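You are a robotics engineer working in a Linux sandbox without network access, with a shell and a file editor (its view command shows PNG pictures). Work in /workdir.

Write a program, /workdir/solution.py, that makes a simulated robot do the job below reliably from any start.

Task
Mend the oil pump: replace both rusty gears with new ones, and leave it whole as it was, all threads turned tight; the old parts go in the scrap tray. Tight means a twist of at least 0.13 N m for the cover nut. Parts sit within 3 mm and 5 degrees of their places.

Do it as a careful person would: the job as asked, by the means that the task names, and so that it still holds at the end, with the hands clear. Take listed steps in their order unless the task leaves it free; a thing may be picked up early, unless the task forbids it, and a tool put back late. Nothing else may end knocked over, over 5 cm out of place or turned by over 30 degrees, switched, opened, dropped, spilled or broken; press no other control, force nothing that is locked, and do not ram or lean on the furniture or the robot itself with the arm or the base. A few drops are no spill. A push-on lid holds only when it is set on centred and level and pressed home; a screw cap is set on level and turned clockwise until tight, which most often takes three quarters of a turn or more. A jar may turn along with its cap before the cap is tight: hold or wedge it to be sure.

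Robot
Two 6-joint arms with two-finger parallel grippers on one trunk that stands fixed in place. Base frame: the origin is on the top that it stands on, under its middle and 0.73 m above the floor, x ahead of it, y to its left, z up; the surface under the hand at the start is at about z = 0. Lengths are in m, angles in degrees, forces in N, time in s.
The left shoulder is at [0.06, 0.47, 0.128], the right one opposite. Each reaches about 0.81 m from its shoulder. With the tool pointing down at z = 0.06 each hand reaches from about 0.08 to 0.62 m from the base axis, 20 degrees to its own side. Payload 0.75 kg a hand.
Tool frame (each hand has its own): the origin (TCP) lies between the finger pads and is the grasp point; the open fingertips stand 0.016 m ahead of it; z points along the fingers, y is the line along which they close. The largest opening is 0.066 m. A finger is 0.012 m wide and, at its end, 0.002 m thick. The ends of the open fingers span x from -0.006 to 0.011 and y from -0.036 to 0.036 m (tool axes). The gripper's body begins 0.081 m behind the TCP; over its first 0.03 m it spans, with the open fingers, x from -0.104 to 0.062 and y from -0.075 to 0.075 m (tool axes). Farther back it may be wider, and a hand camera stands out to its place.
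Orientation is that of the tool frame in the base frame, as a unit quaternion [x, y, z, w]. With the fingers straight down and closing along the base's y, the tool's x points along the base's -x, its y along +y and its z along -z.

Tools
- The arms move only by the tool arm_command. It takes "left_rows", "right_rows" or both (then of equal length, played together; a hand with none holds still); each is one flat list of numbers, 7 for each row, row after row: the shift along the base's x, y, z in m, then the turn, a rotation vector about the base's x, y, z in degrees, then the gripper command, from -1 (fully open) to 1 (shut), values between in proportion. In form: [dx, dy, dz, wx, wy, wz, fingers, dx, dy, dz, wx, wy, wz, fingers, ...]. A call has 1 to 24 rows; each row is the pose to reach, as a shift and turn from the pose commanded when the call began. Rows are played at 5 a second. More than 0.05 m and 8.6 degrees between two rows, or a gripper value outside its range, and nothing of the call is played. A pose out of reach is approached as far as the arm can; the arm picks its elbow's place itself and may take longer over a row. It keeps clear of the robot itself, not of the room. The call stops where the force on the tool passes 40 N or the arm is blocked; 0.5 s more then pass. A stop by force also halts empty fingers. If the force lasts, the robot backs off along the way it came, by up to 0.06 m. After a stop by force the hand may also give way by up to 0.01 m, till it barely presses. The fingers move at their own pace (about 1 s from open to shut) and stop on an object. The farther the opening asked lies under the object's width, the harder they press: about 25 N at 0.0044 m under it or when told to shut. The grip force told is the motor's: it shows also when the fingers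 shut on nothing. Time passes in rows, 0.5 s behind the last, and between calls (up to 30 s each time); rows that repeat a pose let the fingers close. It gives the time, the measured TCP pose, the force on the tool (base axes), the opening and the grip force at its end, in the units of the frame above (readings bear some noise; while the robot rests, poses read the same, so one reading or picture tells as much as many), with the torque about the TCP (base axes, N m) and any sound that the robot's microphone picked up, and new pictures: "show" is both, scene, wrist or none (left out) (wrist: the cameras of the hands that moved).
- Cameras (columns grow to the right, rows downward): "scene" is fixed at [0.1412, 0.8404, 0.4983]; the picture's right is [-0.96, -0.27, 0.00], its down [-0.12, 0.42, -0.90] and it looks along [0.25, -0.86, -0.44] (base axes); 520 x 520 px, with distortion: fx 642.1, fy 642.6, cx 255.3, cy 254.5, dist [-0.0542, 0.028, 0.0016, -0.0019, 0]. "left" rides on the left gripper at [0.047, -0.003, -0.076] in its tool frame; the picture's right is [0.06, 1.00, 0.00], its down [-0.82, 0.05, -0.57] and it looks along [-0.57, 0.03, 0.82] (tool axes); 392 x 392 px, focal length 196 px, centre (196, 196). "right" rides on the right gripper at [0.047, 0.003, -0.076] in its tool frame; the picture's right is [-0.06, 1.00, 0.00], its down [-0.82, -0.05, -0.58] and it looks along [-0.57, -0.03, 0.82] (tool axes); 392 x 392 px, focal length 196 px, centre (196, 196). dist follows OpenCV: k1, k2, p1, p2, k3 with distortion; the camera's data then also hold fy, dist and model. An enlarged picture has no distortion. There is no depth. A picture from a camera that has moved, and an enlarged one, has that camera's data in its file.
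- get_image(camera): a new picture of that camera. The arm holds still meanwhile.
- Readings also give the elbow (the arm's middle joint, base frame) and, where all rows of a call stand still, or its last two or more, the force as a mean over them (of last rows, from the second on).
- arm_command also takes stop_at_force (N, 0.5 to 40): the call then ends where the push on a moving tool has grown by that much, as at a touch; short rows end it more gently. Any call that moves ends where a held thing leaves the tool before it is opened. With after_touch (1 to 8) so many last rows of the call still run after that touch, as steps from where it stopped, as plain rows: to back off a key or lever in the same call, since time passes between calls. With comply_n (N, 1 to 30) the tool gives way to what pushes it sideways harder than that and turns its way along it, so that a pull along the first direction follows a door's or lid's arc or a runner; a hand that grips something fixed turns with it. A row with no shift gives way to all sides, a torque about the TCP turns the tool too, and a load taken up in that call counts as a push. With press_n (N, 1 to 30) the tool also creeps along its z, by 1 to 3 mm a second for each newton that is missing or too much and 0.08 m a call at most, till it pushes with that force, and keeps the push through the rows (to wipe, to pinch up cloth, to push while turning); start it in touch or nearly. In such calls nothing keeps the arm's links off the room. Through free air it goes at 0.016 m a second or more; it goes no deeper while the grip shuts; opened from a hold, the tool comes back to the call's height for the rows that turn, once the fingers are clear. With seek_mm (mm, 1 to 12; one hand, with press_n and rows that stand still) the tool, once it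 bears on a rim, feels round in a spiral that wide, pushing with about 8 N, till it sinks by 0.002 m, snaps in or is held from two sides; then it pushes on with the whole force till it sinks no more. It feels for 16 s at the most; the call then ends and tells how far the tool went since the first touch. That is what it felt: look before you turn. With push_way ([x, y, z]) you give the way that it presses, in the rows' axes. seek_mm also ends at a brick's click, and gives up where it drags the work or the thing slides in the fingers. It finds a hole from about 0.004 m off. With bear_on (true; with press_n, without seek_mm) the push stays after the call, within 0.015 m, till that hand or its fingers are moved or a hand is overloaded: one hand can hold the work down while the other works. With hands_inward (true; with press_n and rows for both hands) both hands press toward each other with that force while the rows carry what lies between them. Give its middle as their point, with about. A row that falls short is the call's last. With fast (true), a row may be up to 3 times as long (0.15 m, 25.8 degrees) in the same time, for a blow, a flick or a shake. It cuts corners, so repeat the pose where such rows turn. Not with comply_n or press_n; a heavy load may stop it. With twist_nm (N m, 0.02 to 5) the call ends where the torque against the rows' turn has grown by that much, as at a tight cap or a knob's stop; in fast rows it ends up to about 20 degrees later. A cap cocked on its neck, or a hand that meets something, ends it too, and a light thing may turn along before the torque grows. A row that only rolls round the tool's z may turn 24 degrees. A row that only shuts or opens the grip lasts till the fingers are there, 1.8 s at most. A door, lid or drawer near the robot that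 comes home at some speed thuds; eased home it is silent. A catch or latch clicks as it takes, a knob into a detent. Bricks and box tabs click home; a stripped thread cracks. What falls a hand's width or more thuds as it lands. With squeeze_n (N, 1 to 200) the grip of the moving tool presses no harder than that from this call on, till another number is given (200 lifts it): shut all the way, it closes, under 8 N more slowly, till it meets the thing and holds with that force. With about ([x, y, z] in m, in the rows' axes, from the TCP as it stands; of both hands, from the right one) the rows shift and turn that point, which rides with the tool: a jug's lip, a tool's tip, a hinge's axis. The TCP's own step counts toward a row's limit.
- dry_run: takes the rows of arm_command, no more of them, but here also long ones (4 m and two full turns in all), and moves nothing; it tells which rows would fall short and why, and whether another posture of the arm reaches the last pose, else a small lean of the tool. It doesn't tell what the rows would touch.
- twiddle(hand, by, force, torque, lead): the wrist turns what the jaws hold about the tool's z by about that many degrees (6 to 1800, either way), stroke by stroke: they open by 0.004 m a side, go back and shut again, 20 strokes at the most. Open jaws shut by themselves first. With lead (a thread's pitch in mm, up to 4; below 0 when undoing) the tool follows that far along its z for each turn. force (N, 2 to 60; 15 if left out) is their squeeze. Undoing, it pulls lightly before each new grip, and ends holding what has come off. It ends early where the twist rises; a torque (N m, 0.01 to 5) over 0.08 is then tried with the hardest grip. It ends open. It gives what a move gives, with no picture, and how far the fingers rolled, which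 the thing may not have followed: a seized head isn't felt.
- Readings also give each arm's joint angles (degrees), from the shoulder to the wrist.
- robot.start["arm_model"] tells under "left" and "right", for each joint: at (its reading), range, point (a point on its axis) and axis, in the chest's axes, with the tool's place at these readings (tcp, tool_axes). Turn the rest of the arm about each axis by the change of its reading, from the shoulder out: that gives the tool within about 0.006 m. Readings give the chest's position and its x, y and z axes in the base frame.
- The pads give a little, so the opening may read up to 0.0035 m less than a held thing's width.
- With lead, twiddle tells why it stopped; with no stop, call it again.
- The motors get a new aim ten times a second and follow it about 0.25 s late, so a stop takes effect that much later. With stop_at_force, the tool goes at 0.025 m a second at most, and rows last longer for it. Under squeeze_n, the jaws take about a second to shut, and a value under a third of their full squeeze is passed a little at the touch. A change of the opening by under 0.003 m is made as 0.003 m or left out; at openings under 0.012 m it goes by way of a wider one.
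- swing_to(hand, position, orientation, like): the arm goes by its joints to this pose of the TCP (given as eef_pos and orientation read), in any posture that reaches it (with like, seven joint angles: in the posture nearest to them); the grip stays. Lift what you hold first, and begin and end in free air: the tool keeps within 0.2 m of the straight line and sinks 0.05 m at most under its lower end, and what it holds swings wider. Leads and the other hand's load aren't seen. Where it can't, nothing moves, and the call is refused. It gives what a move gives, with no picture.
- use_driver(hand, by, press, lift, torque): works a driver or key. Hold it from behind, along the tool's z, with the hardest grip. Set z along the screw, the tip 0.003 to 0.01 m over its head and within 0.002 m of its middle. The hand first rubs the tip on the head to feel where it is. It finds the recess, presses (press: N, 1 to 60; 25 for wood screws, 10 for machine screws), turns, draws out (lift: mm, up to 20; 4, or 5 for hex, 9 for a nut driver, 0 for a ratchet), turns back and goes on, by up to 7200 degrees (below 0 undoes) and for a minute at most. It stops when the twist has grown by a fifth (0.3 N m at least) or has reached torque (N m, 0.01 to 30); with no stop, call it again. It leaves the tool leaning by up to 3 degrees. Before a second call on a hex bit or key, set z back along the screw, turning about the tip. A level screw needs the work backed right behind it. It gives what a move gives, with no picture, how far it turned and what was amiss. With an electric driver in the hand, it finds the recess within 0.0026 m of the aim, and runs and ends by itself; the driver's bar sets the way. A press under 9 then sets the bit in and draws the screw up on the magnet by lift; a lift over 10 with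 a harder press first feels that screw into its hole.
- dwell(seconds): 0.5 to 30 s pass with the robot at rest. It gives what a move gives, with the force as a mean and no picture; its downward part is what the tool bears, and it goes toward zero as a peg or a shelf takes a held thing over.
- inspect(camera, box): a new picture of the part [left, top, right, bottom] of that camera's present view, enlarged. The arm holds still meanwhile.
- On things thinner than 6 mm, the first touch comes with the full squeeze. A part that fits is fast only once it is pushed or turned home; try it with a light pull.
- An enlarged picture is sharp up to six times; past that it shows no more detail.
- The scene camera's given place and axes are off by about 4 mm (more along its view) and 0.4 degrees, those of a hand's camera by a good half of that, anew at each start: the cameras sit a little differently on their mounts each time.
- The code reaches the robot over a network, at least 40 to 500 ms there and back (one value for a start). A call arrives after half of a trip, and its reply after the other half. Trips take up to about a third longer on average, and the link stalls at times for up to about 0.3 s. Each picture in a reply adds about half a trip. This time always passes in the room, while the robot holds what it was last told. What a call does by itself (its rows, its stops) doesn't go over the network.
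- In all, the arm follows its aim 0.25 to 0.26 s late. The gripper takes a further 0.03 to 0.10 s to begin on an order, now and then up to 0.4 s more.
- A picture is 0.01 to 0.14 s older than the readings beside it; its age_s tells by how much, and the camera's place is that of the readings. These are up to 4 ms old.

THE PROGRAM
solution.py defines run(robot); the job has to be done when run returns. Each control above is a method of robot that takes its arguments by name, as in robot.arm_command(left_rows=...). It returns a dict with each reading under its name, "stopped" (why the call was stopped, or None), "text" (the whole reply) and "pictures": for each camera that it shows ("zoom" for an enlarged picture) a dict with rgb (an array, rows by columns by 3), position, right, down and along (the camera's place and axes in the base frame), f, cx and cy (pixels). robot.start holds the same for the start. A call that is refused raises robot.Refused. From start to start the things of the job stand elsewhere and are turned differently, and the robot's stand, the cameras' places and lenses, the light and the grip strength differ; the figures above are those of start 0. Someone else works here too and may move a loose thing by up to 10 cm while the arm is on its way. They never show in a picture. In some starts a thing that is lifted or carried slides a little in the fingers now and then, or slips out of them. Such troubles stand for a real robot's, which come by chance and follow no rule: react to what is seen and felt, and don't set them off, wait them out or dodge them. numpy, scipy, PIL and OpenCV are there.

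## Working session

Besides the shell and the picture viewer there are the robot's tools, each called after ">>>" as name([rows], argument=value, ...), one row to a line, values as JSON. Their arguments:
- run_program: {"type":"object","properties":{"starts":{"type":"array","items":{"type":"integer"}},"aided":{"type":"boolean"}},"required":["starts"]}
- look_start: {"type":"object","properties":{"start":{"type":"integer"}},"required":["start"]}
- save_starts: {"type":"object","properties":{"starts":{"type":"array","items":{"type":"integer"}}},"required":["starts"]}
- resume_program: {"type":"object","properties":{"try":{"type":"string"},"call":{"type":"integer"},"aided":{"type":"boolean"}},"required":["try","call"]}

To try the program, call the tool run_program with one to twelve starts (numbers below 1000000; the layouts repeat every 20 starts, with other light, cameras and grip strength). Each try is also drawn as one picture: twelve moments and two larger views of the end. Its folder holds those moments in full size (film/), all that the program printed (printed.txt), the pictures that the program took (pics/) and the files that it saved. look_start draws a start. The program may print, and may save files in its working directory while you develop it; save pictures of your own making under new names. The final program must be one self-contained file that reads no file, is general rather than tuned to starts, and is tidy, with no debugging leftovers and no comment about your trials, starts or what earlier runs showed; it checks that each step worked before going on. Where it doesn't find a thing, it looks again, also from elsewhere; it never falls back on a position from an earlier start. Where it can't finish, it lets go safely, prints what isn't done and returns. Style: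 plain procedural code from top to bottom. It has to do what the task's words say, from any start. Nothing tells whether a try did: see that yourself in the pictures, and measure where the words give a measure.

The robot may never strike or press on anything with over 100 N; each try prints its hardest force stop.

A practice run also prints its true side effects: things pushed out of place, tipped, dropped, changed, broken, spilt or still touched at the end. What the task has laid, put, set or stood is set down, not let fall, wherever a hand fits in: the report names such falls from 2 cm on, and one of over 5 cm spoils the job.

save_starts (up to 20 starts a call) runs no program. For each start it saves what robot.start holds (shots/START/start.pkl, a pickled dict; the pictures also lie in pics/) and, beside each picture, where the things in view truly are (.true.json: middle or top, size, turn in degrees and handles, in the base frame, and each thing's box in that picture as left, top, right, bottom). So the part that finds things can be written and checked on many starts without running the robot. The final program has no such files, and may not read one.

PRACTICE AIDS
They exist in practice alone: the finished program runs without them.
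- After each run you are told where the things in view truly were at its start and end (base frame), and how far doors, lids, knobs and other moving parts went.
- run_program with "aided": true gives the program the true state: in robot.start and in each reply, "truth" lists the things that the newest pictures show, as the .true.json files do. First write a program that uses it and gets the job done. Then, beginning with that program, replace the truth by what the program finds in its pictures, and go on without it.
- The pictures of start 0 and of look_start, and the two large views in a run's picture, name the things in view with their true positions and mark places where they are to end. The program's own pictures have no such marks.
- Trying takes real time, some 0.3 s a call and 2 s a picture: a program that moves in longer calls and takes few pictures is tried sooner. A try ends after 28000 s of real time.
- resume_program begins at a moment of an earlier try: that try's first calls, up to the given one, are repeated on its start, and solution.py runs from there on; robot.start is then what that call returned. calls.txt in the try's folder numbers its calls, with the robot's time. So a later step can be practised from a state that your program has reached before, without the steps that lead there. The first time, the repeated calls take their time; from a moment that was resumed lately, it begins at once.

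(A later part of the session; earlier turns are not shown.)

>>> run_program(starts=[3], aided=true)

```text
start 3: the program ran to its end; ended at 99 s after 117 calls; force stops 0; side effects: none; picture: runs/003_start3/film.png
truly, at the start (base frame, m): bright gear middle [0.226, -0.163, 0.027], turned -169.0 degrees; bright gear middle [0.173, -0.262, 0.027], turned -69.0 degrees; pump cover middle [0.274, -0.036, 0.059], turned -98.0 degrees; cover nut middle [0.281, 0.013, 0.072], turned -98.0 degrees; cover nut middle [0.267, -0.084, 0.072], turned -98.0 degrees; rusty gear middle [0.276, -0.02, 0.039], turned -98.0 degrees; rusty gear middle [0.272, -0.051, 0.039], turned -80.0 degrees; w scrap top [0.331, 0.229, 0.004], turned -98.0 degrees; scrap tray middle [0.331, 0.229, 0.018], turned -98.0 degrees; leaflet middle [0.511, -0.043, 0.133], turned -89.0 degrees; gear board middle [0.259, -0.286, 0.01], turned -98.0 degrees
truly, at the end (base frame, m): bright gear middle [0.226, -0.163, 0.027], turned -169.0 degrees; bright gear middle [0.173, -0.262, 0.027], turned -69.0 degrees; pump cover middle [0.274, -0.036, 0.059], turned -98.0 degrees; cover nut middle [0.281, 0.013, 0.072], turned -98.0 degrees; cover nut middle [0.267, -0.084, 0.072], turned -98.0 degrees; rusty gear middle [0.276, -0.02, 0.039], turned -98.0 degrees; rusty gear middle [0.272, -0.051, 0.039], turned -80.0 degrees; w scrap top [0.331, 0.229, 0.004], turned -98.0 degrees; leaflet middle [0.511, -0.043, 0.133], turned -89.0 degrees; scrap tray middle [0.331, 0.229, 0.018], turned -98.0 degrees; gear board middle [0.259, -0.286, 0.01], turned -98.0 degrees
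, 0.0, -2.9]
1 [0.6 1.3 2. ] [ 0.24 -0.1   0.  ] [64.6, 27.8, 0.0, 70.6, -2.3, 83.6, -17.0] [-0.9, -3.1, -2.7]
axis 2
1 [0.  0.2 1.6] [ 0.08 -0.09  0.  ] [64.6, 27.8, 0.0, 70.3, -2.3, 83.9, -17.0] [-1.6, -3.7, -3.6]
1 [0.  0.  0.1] [0. 0. 0.] [64.6, 27.8, 0.0, 70.3, -2.3, 83.9, -17.0] [0.0, -1.0, -2.8]
1 [-0.2 -0.5  0. ] [-0.15  0.17 -0.01] [64.6, 27.8, 0.0, 70.3, -2.3, 84.0, -17.0] [-0.1, -1.2, -3.9]
1 [0.2 0.1 1.3] [ 0.08 -0.09  0.  ] [64.6, 27.8, 0.0, 70.1, -2.3, 84.2, -17.0] [-0.9, -1.8, -3.4]
1 [0.4 0.4 1.8] [ 0.   -0.   -0.16] [64.6, 27.8, 0.0, 69.7, -2.3, 84.5, -17.0] [-1.7, -2.4, -3.9]
1 [-0.1 -0.2  0.1] [0. 0. 0.] [64.6, 27.8, 0.0, 69.7, -2.3, 84.6, -17.0] [0.0, -0.5, -3.3]
1 [-0.5 -0.3 -0.2] [-0.24  0.1  -0.  ] [64.6, 27.8, 0.0, 69.7, -2.3, 84.7, -17.0] [-0.4, -1.1, -3.9]
1 [0.2 0.4 1.5] [ 0.16 -0.01  0.  ] [64.6, 27.8, 0.0, 69.4, -2.3, 85.0, -17.0] [-1.1, -1.6, -3.0]
-1 [0.1 0.1 0.2] [0. 0. 0.] [64.6, 27.8, 0.0, 69.4, -2.3, 85.0, -17.0] [-0.2, -2.5, -3.5]
-1 [0.  0.1 0. ] [0. 0. 0.] [64.6, 27.8, 0.0, 69.4, -2.3, 85.0, -17.0] [2.6, 4.2, -0.2]
-1 [0.3 0.2 0. ] [ 0.15 -0.17  0.01] [64.6, 27.8, 0.0, 69.4, -2.3, 84.8, -17.0] [2.8, 6.5, 0.0]
-1 [0.2 0.3 0. ] [ 0.09  0.07 -0.  ] [64.6, 27.8, 0.0, 69.4, -2.3, 84.7, -17.0] [2.6, 3.6, 0.1]
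-1 [ 0.2  0.9 -0.4] [ 0.15 -0.17  0.01] [64.6, 27.8, 0.0, 69.5, -2.3, 84.5, -17.0] [4.0, 9.3, 1.2]
-1 [0.2 0.4 0. ] [ 0.16 -0.01  0.  ] [64.6, 27.8, 0.0, 69.5, -2.3, 84.3, -17.0] [3.1, 5.7, 1.2]
-1 [-0.3 -0.8 -1.9] [-0.16  0.01  0.16] [64.6, 27.8, 0.0, 69.8, -2.3, 84.0, -17.0] [4.6, 8.0, 1.9]
-1 [ 0.1  0.3 -0.1] [ 0.16 -0.01 -0.07] [64.6, 27.8, 0.0, 69.9, -2.3, 83.9, -17.0] [3.0, 6.8, 1.6]
-1 [-0.5  0.  -1.6] [-0.16  0.01  0.07] [64.6, 27.8, 0.0, 70.1, -2.3, 83.7, -17.0] [3.4, 7.5, 1.5]
-1 [ 0.   0.  -0.1] [0. 0. 0.] [64.6, 27.8, 0.0, 70.2, -2.3, 83.7, -17.0] [3.6, 6.1, 2.1]
-1 [ 0.   0.  -1.3] [ 0.16 -0.01  0.  ] [64.6, 27.8, 0.0, 70.4, -2.3, 83.4, -17.0] [3.4, 6.5, 1.3]
-1 [ 0.1  0.3 -0.1] [ 0.08 -0.09 -0.07] [64.6, 27.8, 0.0, 70.4, -2.3, 83.3, -17.0] [2.2, 6.0, 1.9]
1 [0. 0. 0.] [0. 0. 0.] [64.6, 27.8, 0.0, 70.4, -2.3, 83.3, -17.0] [2.5, 1.6, -0.4]
1 [ 0.  -0.1  0. ] [-0.07  0.09 -0.  ] [64.6, 27.8, 0.0, 70.4, -2.3, 83.3, -17.0] [0.8, 3.0, -1.5]
1 [-0.3 -0.7  0. ] [-0.16  0.01  0.07] [64.6, 27.8, 0.0, 70.4, -2.3, 83.5, -17.0] [-0.9, -1.0, -1.4]
1 [-0.1 -0.6  0.1] [-0.15  0.17 -0.01] [64.6, 27.8, 0.0, 70.4, -2.3, 83.7, -17.0] [-1.1, -2.7, -3.3]
-0.5 0.0499 0.1 93.5
0 0.033 0.1 95.2
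0.5 0.0169 0.0 96.8
1 0.0 20.7 98.4
```

```bash
cd /workdir; ls runs/003*; cat runs/003*/printed.txt
```

```text
calls.txt
film
film.png
log.pkl
pics
printed.txt
solution.py
goto left err mm [ 1.3 -1.6  4.2] deg [-0.     -0.2292  0.3438] F [4.5, -5.1, 4.1] None 2.0
time_s: 2.0
left_eef_pos: [0.2513, 0.2984, 0.2442]
left_orientation: [-0.003, 1.0, 0.0, 0.002]
left_contact_force: [4.5, -5.1, 4.1]
left_moment: [-0.03, -0.1, -0.02]
left_grip_width: 0.066
left_grip_force: 0.1
left_joint angles: [42.0, -19.3, 0.0, 106.9, -0.1, 92.3, 42.2]
left_elbow: [0.0282, 0.4991, 0.431]
right_eef_pos: [0.3062, -0.1763, 0.2764]
right_orientation: [-0.002, 1.0, -0.006, -0.005]
right_contact_force: [-0.4, -2.6, -1.0]
right_moment: [0.07, 0.04, 0.04]
right_grip_width: 0.066
right_grip_force: 0.1
right_joint angles: [50.0, 6.2, 0.0, 73.0, 0.0, 101.8, 49.8]
right_elbow: [0.119, -0.3999, 0.4201]
left joints allow a turn about the tool's z of: [210.0, -130.0]
chest position: [-0.0002, -0.0003, 0.128]
chest axes: [[1.0, 0.0, 0.0], [0.0, 1.0, 0.0], [0.0, 0.0, 1.0]]
goto right err mm [-2.5 -4.6 -0.3] deg [-0.4584  0.1146  0.2292] F [-4.9, -8.5, -2.3] None 4.1
goto right err mm [ 0.5  0.9 -0.4] deg [ 0.1146 -0.2292 -0.2292] F [-4.9, -8.4, -3.2] None 4.9
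goto right err mm [ 0.8  2.  -0.4] deg [ 0.1146 -0.2292 -0.2292] F [-0.4, -1.0, -0.6] None 5.7
goto right err mm [ 0.1 -0.2 -9.5] deg [-1.0313  0.4584  0.3438] F [4.9, 11.4, -0.2] None 7.2
goto right err mm [ 0.   0.  -0.6] deg [0.1146 0.1146 0.    ] F [3.3, 9.6, -0.4] None 8.0
goto right err mm [ 0.1  0.1 -0.6] deg [0.1146 0.1146 0.    ] F [3.5, 7.4, -2.4] None 8.8
goto right err mm [-1.6 -0.3 11.4] deg [ 1.0515  1.0559 -0.4392] F [-3.4, -9.4, -3.7] None 11.1
goto right err mm [2.3 0.3 4.6] deg [ 0.5113 -0.0363 -0.0776] F [1.0, 0.5, 3.1] None 11.9
goto right err mm [ 0.   0.  -2.3] deg [0.1059 0.0439 0.178 ] F [0.7, 0.7, 2.2] None 12.8
goto right err mm [-0.4 -1.2 -3. ] deg [-0.312   0.1842 -0.0269] F [-4.0, -8.7, -2.1] None 14.9
goto right err mm [-0.1  0.2  1. ] deg [-0.312   0.1842 -0.0269] F [-4.8, -9.5, -2.8] None 15.7
goto right err mm [-0.3  1.5 -1.8] deg [-0.0865 -0.0752  0.1347] F [0.4, 1.5, 0.7] None 16.8
goto right err mm [-1.2 -0.4  6. ] deg [ 0.5488 -0.282   0.1347] F [1.0, 0.8, 2.9] None 18.2
goto right err mm [-1.  -0.4 -2.2] deg [-0.0752  0.0865  0.1347] F [-0.9, -2.4, 1.6] None 19.0
goto right err mm [-0.4 -1.4 -2.6] deg [-0.2255  0.2594  0.1347] F [-4.1, -7.7, -0.4] None 19.8
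goto right err mm [ 1.9  0.3 -5.6] deg [-0.2358  1.1216 -0.5669] F [-3.6, -3.8, -2.5] None 22.1
goto right err mm [ 1.3  1.2 -3.8] deg [-0.6713  0.1866  0.0977] F [4.8, 9.9, -1.1] None 22.9
goto right err mm [ 0.5  1.4 -0.7] deg [0.1522 0.0554 0.0977] F [6.2, 11.9, 0.8] None 23.8
goto right err mm [-1.8 -1.6  0. ] deg [-0.2631  1.1676 -0.1467] F [-0.4, 0.2, -2.4] None 26.0
goto right err mm [ 0.6 -0.5  0. ] deg [0.032  0.4571 0.2042] F [1.7, 3.5, -1.4] None 26.9
goto right err mm [0.4 0.5 0.1] deg [ 0.1063 -0.1223  0.3185] F [3.4, 7.2, 0.7] None 27.7
goto right err mm [-0.3 -1.  11.1] deg [-1.8282 -1.7411  0.0483] F [-3.4, -6.1, -0.9] None 31.2
axis 0
1 [ 0.   0.  -0.6] [ 0.01  0.16 -0.  ] [64.7, 26.9, 0.0, 70.4, -2.3, 83.7, -17.1] [-4.6, -8.4, -1.4]
1 [ 0.8  0.1 -0.1] [-0.16  0.01 -0.08] [64.6, 27.0, 0.0, 70.3, -2.3, 83.8, -17.1] [-4.5, -9.6, -3.0]
1 [1.  0.  0.2] [ 0.08 -0.09 -0.16] [64.5, 27.1, 0.0, 70.1, -2.3, 83.8, -17.1] [-5.3, -9.7, -2.6]
1 [0. 0. 0.] [0. 0. 0.] [64.5, 27.1, 0.0, 70.1, -2.3, 83.8, -17.1] [-4.8, -9.3, -1.4]
1 [ 1.2  0.5 -0.2] [-0.07  0.09 -0.  ] [64.4, 27.3, 0.0, 69.9, -2.3, 83.9, -17.2] [-4.5, -9.2, -3.0]
1 [ 1.2  0.2 -0.3] [ 0.07 -0.09  0.  ] [64.3, 27.4, 0.0, 69.7, -2.3, 83.9, -17.3] [-5.6, -9.0, -3.3]
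1 [0.6 0.  0.5] [0. 0. 0.] [64.2, 27.5, 0.0, 69.5, -2.3, 84.0, -17.4] [-4.4, -9.6, -2.3]
1 [ 1.8 -0.2 -0.3] [0. 0. 0.] [64.0, 27.6, 0.0, 69.3, -2.3, 84.1, -17.6] [-4.4, -9.5, -2.6]
-1 [0.1 0.  0. ] [0. 0. 0.] [64.0, 27.7, 0.0, 69.3, -2.3, 84.1, -17.6] [-2.3, -4.9, -0.8]
-1 [0. 0. 0.] [0. 0. 0.] [64.0, 27.7, 0.0, 69.3, -2.3, 84.1, -17.6] [-1.7, -1.6, 0.8]
-1 [-0.3  0.2  0. ] [0. 0. 0.] [64.0, 27.7, 0.0, 69.3, -2.3, 84.1, -17.6] [0.3, 0.0, 0.9]
-1 [-1.4  0.7  0. ] [0. 0. 0.] [64.2, 27.7, 0.0, 69.2, -2.3, 84.1, -17.5] [1.5, 3.2, 1.6]
-1 [-0.3  0.2  0. ] [0. 0. 0.] [64.2, 27.7, 0.0, 69.2, -2.3, 84.1, -17.4] [0.7, 2.9, 2.4]
-1 [-1.3 -0.4 -1.4] [-0.15  0.17  0.07] [64.4, 27.7, 0.0, 69.5, -2.3, 84.0, -17.3] [1.2, 4.0, 1.9]
-1 [-0.9  0.3 -0.3] [0. 0. 0.] [64.5, 27.7, 0.0, 69.6, -2.3, 84.0, -17.2] [3.1, 5.5, 3.3]
-1 [-1.3 -0.4 -1.8] [-0.24  0.1  -0.  ] [64.6, 27.7, 0.0, 69.9, -2.3, 83.9, -17.1] [4.0, 6.1, 1.9]
-1 [-1.2  0.6  0.2] [0. 0. 0.] [64.8, 27.7, 0.0, 69.9, -2.3, 83.9, -17.0] [2.5, 5.5, 0.8]
-1 [-0.4  0.  -0.1] [0. 0. 0.] [64.8, 27.7, 0.0, 70.0, -2.3, 83.9, -16.9] [3.9, 7.8, 2.3]
-1 [-1.4 -1.  -2.4] [-0.31  0.18 -0.01] [64.9, 27.7, 0.0, 70.4, -2.3, 83.8, -16.8] [3.6, 9.0, 1.4]
-1 [-1.5  0.4 -0.4] [0. 0. 0.] [65.1, 27.7, 0.0, 70.5, -2.3, 83.8, -16.6] [3.5, 7.6, -0.1]
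1 [ 0.   0.  -0.2] [0. 0. 0.] [65.1, 27.7, 0.0, 70.5, -2.3, 83.7, -16.6] [2.4, 4.3, -0.1]
1 [0. 0. 0.] [0. 0. 0.] [65.1, 27.7, 0.0, 70.5, -2.3, 83.7, -16.6] [2.9, 7.2, 0.6]
1 [ 0.2 -0.1  0. ] [0. 0. 0.] [65.1, 27.7, 0.0, 70.5, -2.3, 83.7, -16.6] [-0.9, -0.8, -2.5]
1 [ 1.5 -1.  -0.2] [0. 0. 0.] [64.8, 27.7, 0.0, 70.5, -2.3, 83.7, -16.7] [-0.8, -3.6, -3.1]
axis 1
1 [0.5 0.8 1.1] [ 0.08 -0.09  0.  ] [64.8, 27.7, 0.0, 70.3, -2.3, 83.8, -16.8] [-2.4, -4.5, -3.3]
1 [0.4 1.  2.1] [ 0.24 -0.1   0.  ] [64.8, 27.7, 0.0, 69.9, -2.3, 83.9, -16.8] [-3.3, -7.5, -3.5]
1 [-0.1  0.3  0.9] [0. 0. 0.] [64.8, 27.7, 0.0, 69.8, -2.3, 84.0, -16.8] [-4.4, -6.8, -2.4]
1 [0.6 1.1 1.3] [ 0.24 -0.1  -0.07] [64.8, 27.7, 0.0, 69.5, -2.3, 84.0, -16.8] [-3.7, -9.6, -2.1]
1 [0.7 1.2 1.1] [ 0.15 -0.17  0.01] [64.8, 27.8, 0.0, 69.0, -2.3, 84.2, -16.8] [-4.0, -9.2, -1.6]
1 [0.  0.1 0. ] [0. 0. 0.] [64.8, 27.9, 0.0, 69.0, -2.3, 84.2, -16.8] [-4.5, -10.2, -1.6]
1 [-0.3  1.5 -0.2] [-0.08  0.09  0.07] [65.0, 28.2, 0.0, 68.5, -2.3, 84.4, -16.8] [-5.1, -10.0, -1.8]
1 [ 0.2  0.7 -0.5] [0. 0. 0.] [65.0, 28.4, 0.0, 68.3, -2.3, 84.5, -16.8] [-4.3, -9.7, -1.5]
-1 [-0.1 -0.2  0. ] [0. 0. 0.] [65.0, 28.4, 0.0, 68.3, -2.3, 84.6, -16.8] [-4.0, -8.6, -1.4]
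-1 [0.  0.  0.1] [0. 0. 0.] [65.0, 28.4, 0.0, 68.3, -2.3, 84.6, -16.8] [-2.8, -6.9, -1.4]
-1 [0. 0. 0.] [0. 0. 0.] [65.0, 28.4, 0.0, 68.3, -2.3, 84.6, -16.8] [1.2, 2.6, 2.0]
-1 [-0.4 -0.9 -1.8] [-0.16  0.01 -0.  ] [65.0, 28.4, 0.0, 68.6, -2.3, 84.5, -16.8] [2.4, 6.3, 1.8]
-1 [0. 0. 0.] [0. 0. 0.] [65.0, 28.4, 0.0, 68.6, -2.3, 84.4, -16.8] [3.0, 5.6, 1.7]
-1 [-0.6 -1.4 -3.2] [-0.31  0.18 -0.01] [65.0, 28.4, 0.0, 69.2, -2.3, 84.1, -16.8] [3.7, 8.2, 1.1]
-1 [ 0.1 -0.6 -0.7] [-0.15  0.17 -0.01] [64.9, 28.4, 0.0, 69.4, -2.3, 84.1, -16.8] [4.1, 9.5, 1.0]
-1 [ 0.  -0.4 -0.9] [-0.09 -0.08  0.  ] [64.9, 28.4, 0.0, 69.5, -2.3, 84.1, -16.8] [5.0, 10.4, 1.5]
-1 [-0.1 -1.6 -2.6] [-0.15  0.17 -0.01] [64.8, 28.4, 0.0, 70.0, -2.3, 83.8, -16.8] [5.0, 12.1, 0.2]
-1 [-0.3 -1.2 -0.7] [-0.16  0.01 -0.  ] [64.8, 28.2, 0.0, 70.4, -2.3, 83.7, -16.8] [5.4, 12.8, 0.1]
-1 [ 0.2 -1.   0.7] [0. 0. 0.] [64.7, 28.0, 0.0, 70.7, -2.3, 83.7, -16.9] [6.2, 12.9, -1.4]
-1 [-0.1 -1.  -0.1] [0. 0. 0.] [64.7, 27.8, 0.0, 71.0, -2.3, 83.5, -16.9] [5.9, 12.1, 0.6]
1 [ 0.6 -0.2  0. ] [0. 0. 0.] [64.6, 27.8, 0.0, 71.0, -2.3, 83.5, -17.0] [3.0, 7.1, -1.0]
1 [0. 0. 0.] [0. 0. 0.] [64.6, 27.8, 0.0, 71.0, -2.3, 83.5, -17.0] [1.3, 2.0, -2.0]
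1 [0. 0. 0.] [0. 0. 0.] [64.6, 27.8, 0.0, 71.0, -2.3, 83.5, -17.0] [0.0, 0.0, -2.9]
1 [0.6 1.3 2. ] [ 0.24 -0.1   0.  ] [64.6, 27.8, 0.0, 70.6, -2.3, 83.6, -17.0] [-0.9, -3.1, -2.7]
axis 2
1 [0.  0.2 1.6] [ 0.08 -0.09  0.  ] [64.6, 27.8, 0.0, 70.3, -2.3, 83.9, -17.0] [-1.6, -3.7, -3.6]
1 [0.  0.  0.1] [0. 0. 0.] [64.6, 27.8, 0.0, 70.3, -2.3, 83.9, -17.0] [0.0, -1.0, -2.8]
1 [-0.2 -0.5  0. ] [-0.15  0.17 -0.01] [64.6, 27.8, 0.0, 70.3, -2.3, 84.0, -17.0] [-0.1, -1.2, -3.9]
1 [0.2 0.1 1.3] [ 0.08 -0.09  0.  ] [64.6, 27.8, 0.0, 70.1, -2.3, 84.2, -17.0] [-0.9, -1.8, -3.4]
1 [0.4 0.4 1.8] [ 0.   -0.   -0.16] [64.6, 27.8, 0.0, 69.7, -2.3, 84.5, -17.0] [-1.7, -2.4, -3.9]
1 [-0.1 -0.2  0.1] [0. 0. 0.] [64.6, 27.8, 0.0, 69.7, -2.3, 84.6, -17.0] [0.0, -0.5, -3.3]
1 [-0.5 -0.3 -0.2] [-0.24  0.1  -0.  ] [64.6, 27.8, 0.0, 69.7, -2.3, 84.7, -17.0] [-0.4, -1.1, -3.9]
1 [0.2 0.4 1.5] [ 0.16 -0.01  0.  ] [64.6, 27.8, 0.0, 69.4, -2.3, 85.0, -17.0] [-1.1, -1.6, -3.0]
-1 [0.1 0.1 0.2] [0. 0. 0.] [64.6, 27.8, 0.0, 69.4, -2.3, 85.0, -17.0] [-0.2, -2.5, -3.5]
-1 [0.  0.1 0. ] [0. 0. 0.] [64.6, 27.8, 0.0, 69.4, -2.3, 85.0, -17.0] [2.6, 4.2, -0.2]
-1 [0.3 0.2 0. ] [ 0.15 -0.17  0.01] [64.6, 27.8, 0.0, 69.4, -2.3, 84.8, -17.0] [2.8, 6.5, 0.0]
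-1 [0.2 0.3 0. ] [ 0.09  0.07 -0.  ] [64.6, 27.8, 0.0, 69.4, -2.3, 84.7, -17.0] [2.6, 3.6, 0.1]
-1 [ 0.2  0.9 -0.4] [ 0.15 -0.17  0.01] [64.6, 27.8, 0.0, 69.5, -2.3, 84.5, -17.0] [4.0, 9.3, 1.2]
-1 [0.2 0.4 0. ] [ 0.16 -0.01  0.  ] [64.6, 27.8, 0.0, 69.5, -2.3, 84.3, -17.0] [3.1, 5.7, 1.2]
-1 [-0.3 -0.8 -1.9] [-0.16  0.01  0.16] [64.6, 27.8, 0.0, 69.8, -2.3, 84.0, -17.0] [4.6, 8.0, 1.9]
-1 [ 0.1  0.3 -0.1] [ 0.16 -0.01 -0.07] [64.6, 27.8, 0.0, 69.9, -2.3, 83.9, -17.0] [3.0, 6.8, 1.6]
-1 [-0.5  0.  -1.6] [-0.16  0.01  0.07] [64.6, 27.8, 0.0, 70.1, -2.3, 83.7, -17.0] [3.4, 7.5, 1.5]
-1 [ 0.   0.  -0.1] [0. 0. 0.] [64.6, 27.8, 0.0, 70.2, -2.3, 83.7, -17.0] [3.6, 6.1, 2.1]
-1 [ 0.   0.  -1.3] [ 0.16 -0.01  0.  ] [64.6, 27.8, 0.0, 70.4, -2.3, 83.4, -17.0] [3.4, 6.5, 1.3]
-1 [ 0.1  0.3 -0.1] [ 0.08 -0.09 -0.07] [64.6, 27.8, 0.0, 70.4, -2.3, 83.3, -17.0] [2.2, 6.0, 1.9]
1 [0. 0. 0.] [0. 0. 0.] [64.6, 27.8, 0.0, 70.4, -2.3, 83.3, -17.0] [2.5, 1.6, -0.4]
1 [ 0.  -0.1  0. ] [-0.07  0.09 -0.  ] [64.6, 27.8, 0.0, 70.4, -2.3, 83.3, -17.0] [0.8, 3.0, -1.5]
1 [-0.3 -0.7  0. ] [-0.16  0.01  0.07] [64.6, 27.8, 0.0, 70.4, -2.3, 83.5, -17.0] [-0.9, -1.0, -1.4]
1 [-0.1 -0.6  0.1] [-0.15  0.17 -0.01] [64.6, 27.8, 0.0, 70.4, -2.3, 83.7, -17.0] [-1.1, -2.7, -3.3]
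-0.5 0.0499 0.1 93.5
0 0.033 0.1 95.2
0.5 0.0169 0.0 96.8
1 0.0 20.7 98.4
```

```bash
cd /workdir; cat > dev/mont.py <<'EOF'
import cv2,sys,numpy as np
def mont(ims,cols,size=None,labels=None):
    out=[]
    for i,im in enumerate(ims):
        if size: im=cv2.resize(im,(size,size),interpolation=cv2.INTER_AREA if size<im.shape[0] else cv2.INTER_CUBIC)
        else: im=im.copy()
        if labels: cv2.putText(im,str(labels[i]),(3,14),0,0.5,(0,255,255),1)
        out.append(im)
    while len(out)%cols: out.append(np.zeros_like(out[0]))
    return np.vstack([np.hstack(out[i:i+cols]) for i in range(0,len(out),cols)])
if __name__=='__main__':
    cols=int(sys.argv[1]);size=int(sys.argv[2]);fs=sys.argv[3:]
    cv2.imwrite('/workdir/tmp/a.png',mont([cv2.imread(f) for f in fs],cols,size,[f.split('/')[-1][:-4] for f in fs]))
EOF
python3 dev/mont.py 5 392 $(ls runs/003*/pics/*.png | tail -n +4 | head -20)
```

```text
(no output)
```

View /workdir/tmp/a.png

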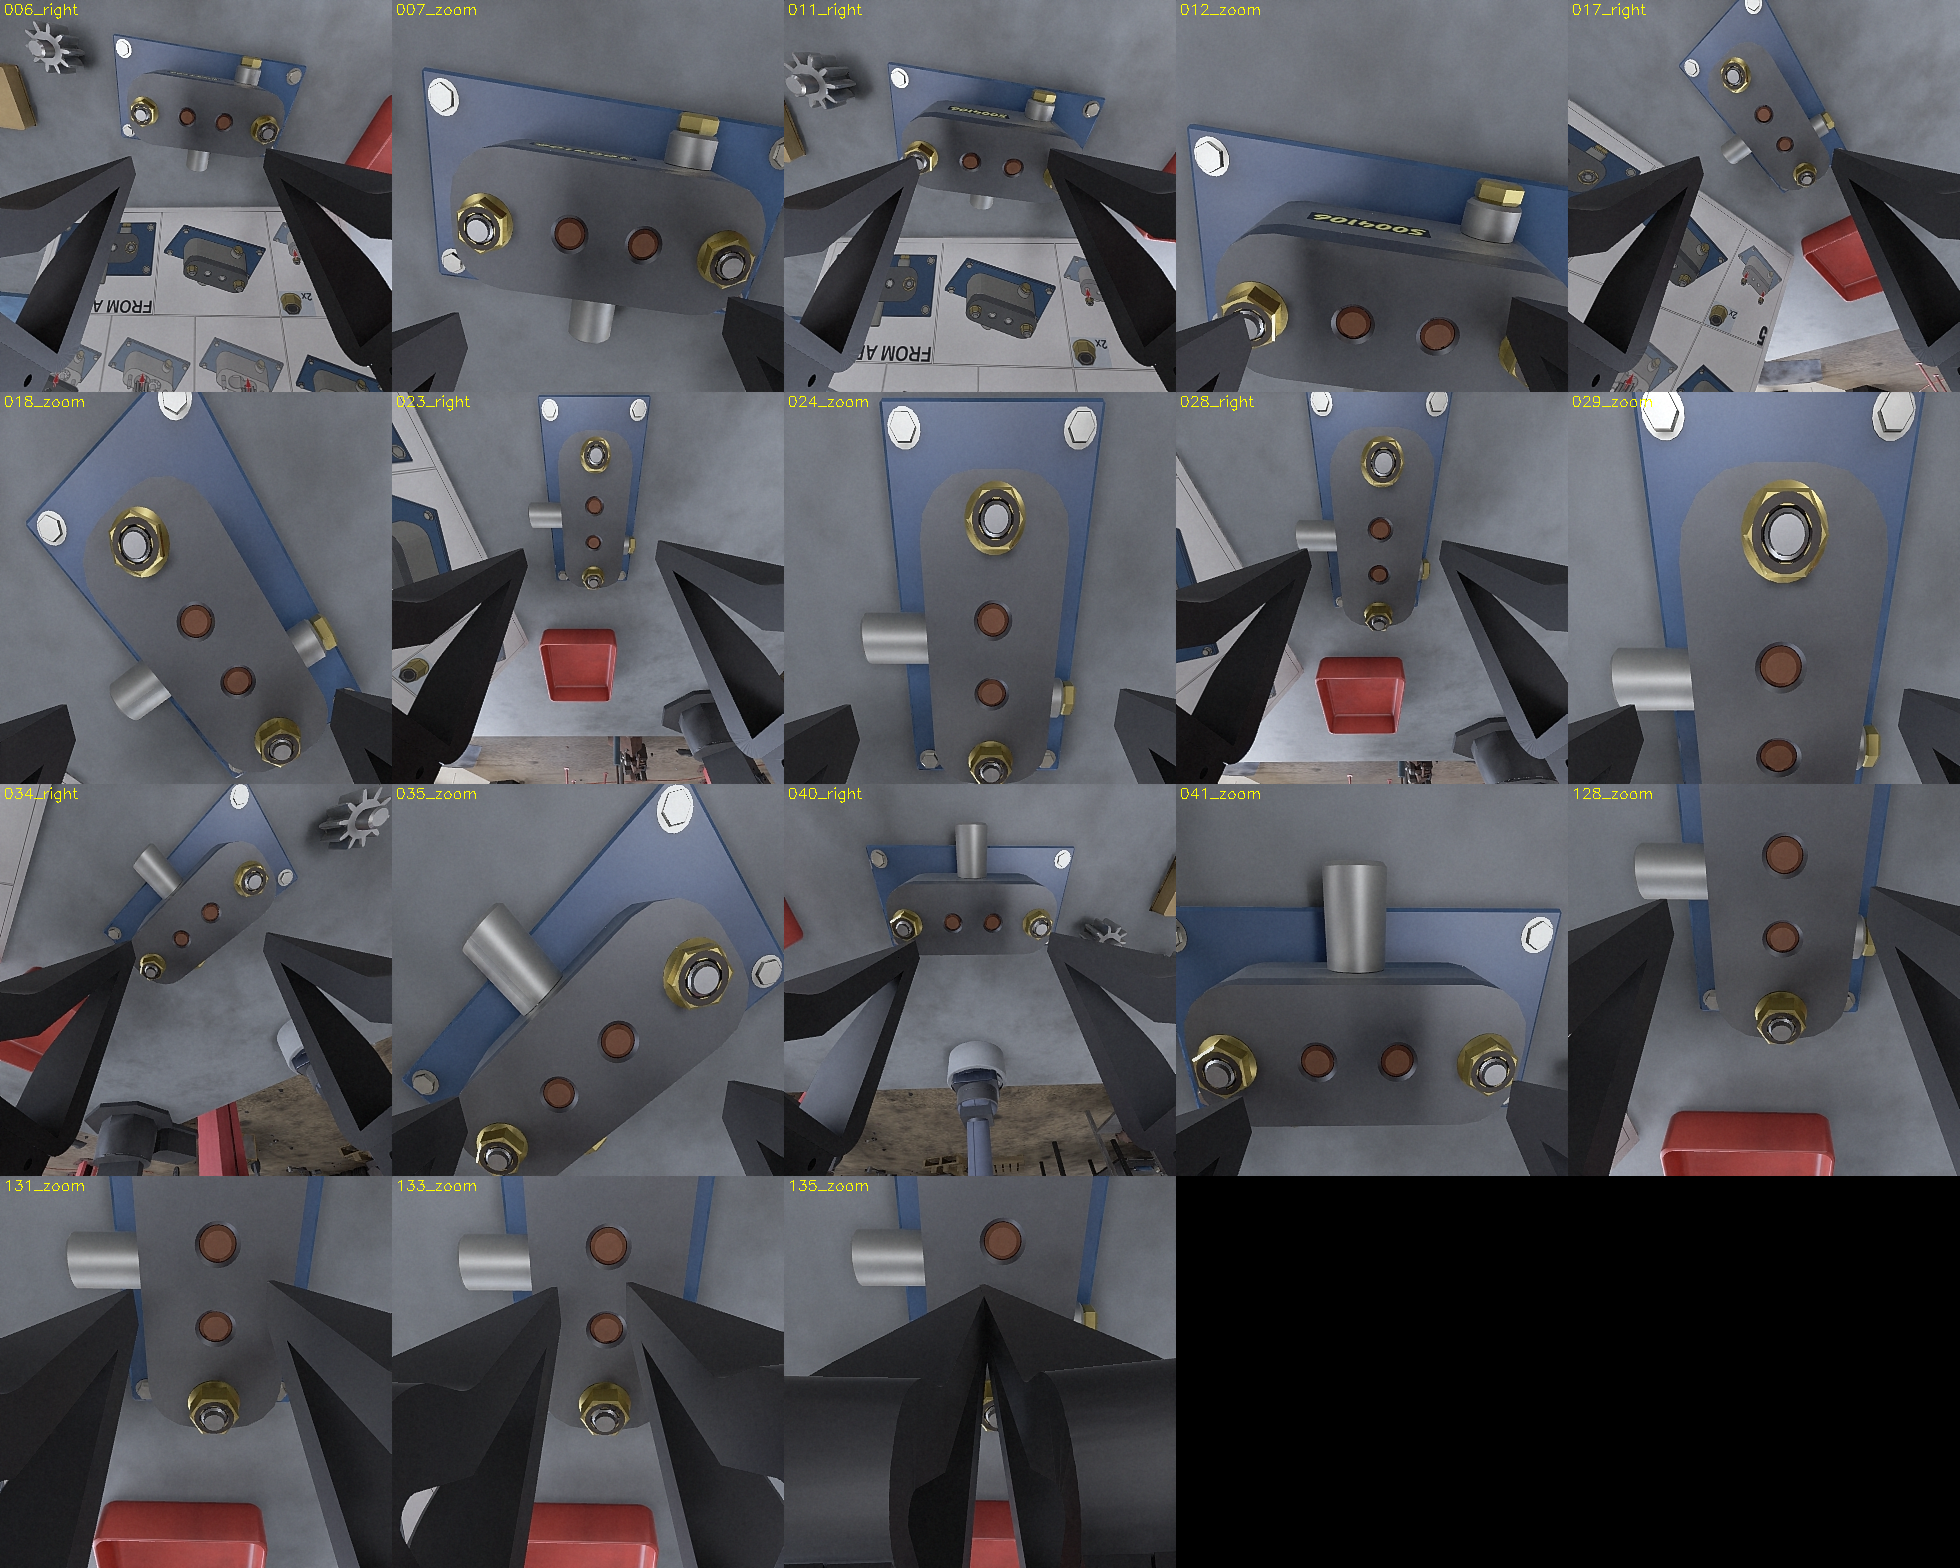

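```bash
cd /workdir
python3 -c "
import json,numpy as np,pickle,cv2
dn=[];dg=[];tr=[];br=[]
for s in range(20):
    t=json.load(open(f'shots/{s}/pics/000_scene.true.json'))['things']
    g=lambda n:[np.array(x['centre'][:2]) for x in t if x['name']==n]
    n=g('cover nut');dn.append(np.linalg.norm(n[0]-n[1]))
    r=g('rusty gear')
    if len(r)==2: dg.append(np.linalg.norm(r[0]-r[1]))
    c=[x for x in t if x['name']=='pump cover'][0];a=np.radians(c['yaw']);R=np.array([[np.cos(a),np.sin(a)],[-np.sin(a),np.cos(a)]])
    c0=np.array(c['centre'][:2])
    lf=[x for x in t if x['name']=='leaflet'][0]
    print(s,[ (R@(x-c0)).round(3).tolist() for x in g('bright gear')+g('leaflet')], lf['yaw']-c['yaw'])
    tr.append(R@(g('scrap tray')[0]-c0));br.append(R@(g('gear board')[0]-c0))
print(np.mean(dn),np.mean(dg),np.mean(tr,0),np.std(tr,0),np.mean(br,0),np.std(br,0))
j=json.load(open('runs/002_start3/pics/002_zoom.json'));print(j)
a=np.radians(-98);R=np.array([[np.cos(a),np.sin(a)],[-np.sin(a),np.cos(a)]])
def bp(u,v,z):
    u*=520/600;v*=520/600
    d=np.array(j['along'])+(u-j['cx'])/j['f']*np.array(j['right'])+(v-j['cy'])/j['f']*np.array(j['down'])
    p=np.array(j['position']);q=p+d*(z-p[2])/d[2]
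    return R@(q[:2]-[0.274,-0.036])
for n,u,v,z in [('holeL',283,136,.066),('holeR',353,165,.066),('cornerfront',417,519,0),('cornerleft',2,311,0),('bolt',420,458,.012),('boltl',44,279,.012),('studL',208,63,.081),('studR',438,151,.081)]: print(n,bp(u,v,z))
"
python3 -c "
import cv2
a=cv2.imread('runs/002_start3/pics/002_zoom.png');b=cv2.imread('runs/003_start3/pics/029_zoom.png')
import numpy as np
cv2.imwrite('tmp/a.png',np.hstack([cv2.resize(a[100:220,330:450],(720,720),interpolation=cv2.INTER_CUBIC),cv2.resize(b[70:330,85:345],(720,720),interpolation=cv2.INTER_CUBIC)]))"
```

```text
0 [[0.396, 0.034], [0.025, 0.118], [-0.055, 0.265]] -1.0
1 [[0.318, 0.184], [0.136, 0.01], [-0.123, 0.251]] 8.0
2 [[0.145, 0.071], [0.218, 0.113], [-0.066, 0.267]] -2.0
3 [[0.132, -0.03], [0.238, -0.069], [-0.026, 0.236]] 9.0
4 [[0.015, -0.162], [0.128, 0.008], [0.101, 0.29]] -1.0
5 [[-0.137, -0.032], [0.04, -0.118], [-0.001, 0.245]] -13.0
6 [[0.244, -0.133], [0.108, -0.077], [-0.103, 0.3]] 2.0
7 [[0.2, 0.179], [0.361, -0.023], [-0.112, 0.284]] -15.0
8 [[0.133, 0.043], [0.079, -0.146], [0.05, 0.246]] -13.0
9 [[0.102, -0.009], [0.365, -0.114], [0.051, 0.299]] -14.0
10 [[0.293, -0.072], [0.142, -0.028], [0.107, 0.265]] -14.0
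11 [[0.203, 0.095], [0.244, 0.219], [-0.07, 0.269]] -13.0
12 [[0.293, 0.112], [0.204, -0.128], [0.05, 0.276]] 6.0
13 [[0.139, -0.02], [0.343, -0.103], [0.123, 0.293]] -9.0
14 [[0.306, -0.075], [0.158, -0.074], [0.1, 0.244]] -9.0
15 [[0.27, -0.1], [0.368, -0.055], [0.048, 0.271]] 5.0
16 [[0.036, -0.124], [0.036, 0.107], [0.002, 0.286]] 5.0
17 [[0.146, 0.053], [0.137, -0.116], [0.014, 0.228]] -4.0
18 [[0.067, -0.111], [0.222, -0.082], [0.038, 0.28]] -13.0
19 [[0.141, 0.115], [0.051, 0.11], [-0.082, 0.278]] -8.0
0.0979671862659814 0.03057618898478923 [-0.26998242  0.01944175] [0.00046721 0.00154686] [0.25002767 0.02067748] [0.00051187 0.00144721]
{'position': [-0.3492, -0.5606, 0.3754], 'right': [0.6489, -0.7609, 0.0], 'down': [-0.2049, -0.1748, -0.963], 'along': [0.7327, 0.6249, -0.2694], 'f': 2627.6, 'cx': 260.7, 'cy': -101.7, 'age_s': 0.039}
holeL [-0.01973468  0.00352364]
holeR [0.01117759 0.00289364]
cornerfront [ 0.08629756 -0.04270923]
cornerleft [-0.09527679 -0.04452102]
bolt [ 0.07861697 -0.03445467]
boltl [-0.08382415 -0.03679071]
studL [-0.0508212   0.00114799]
studR [0.04758854 0.00100488]
```

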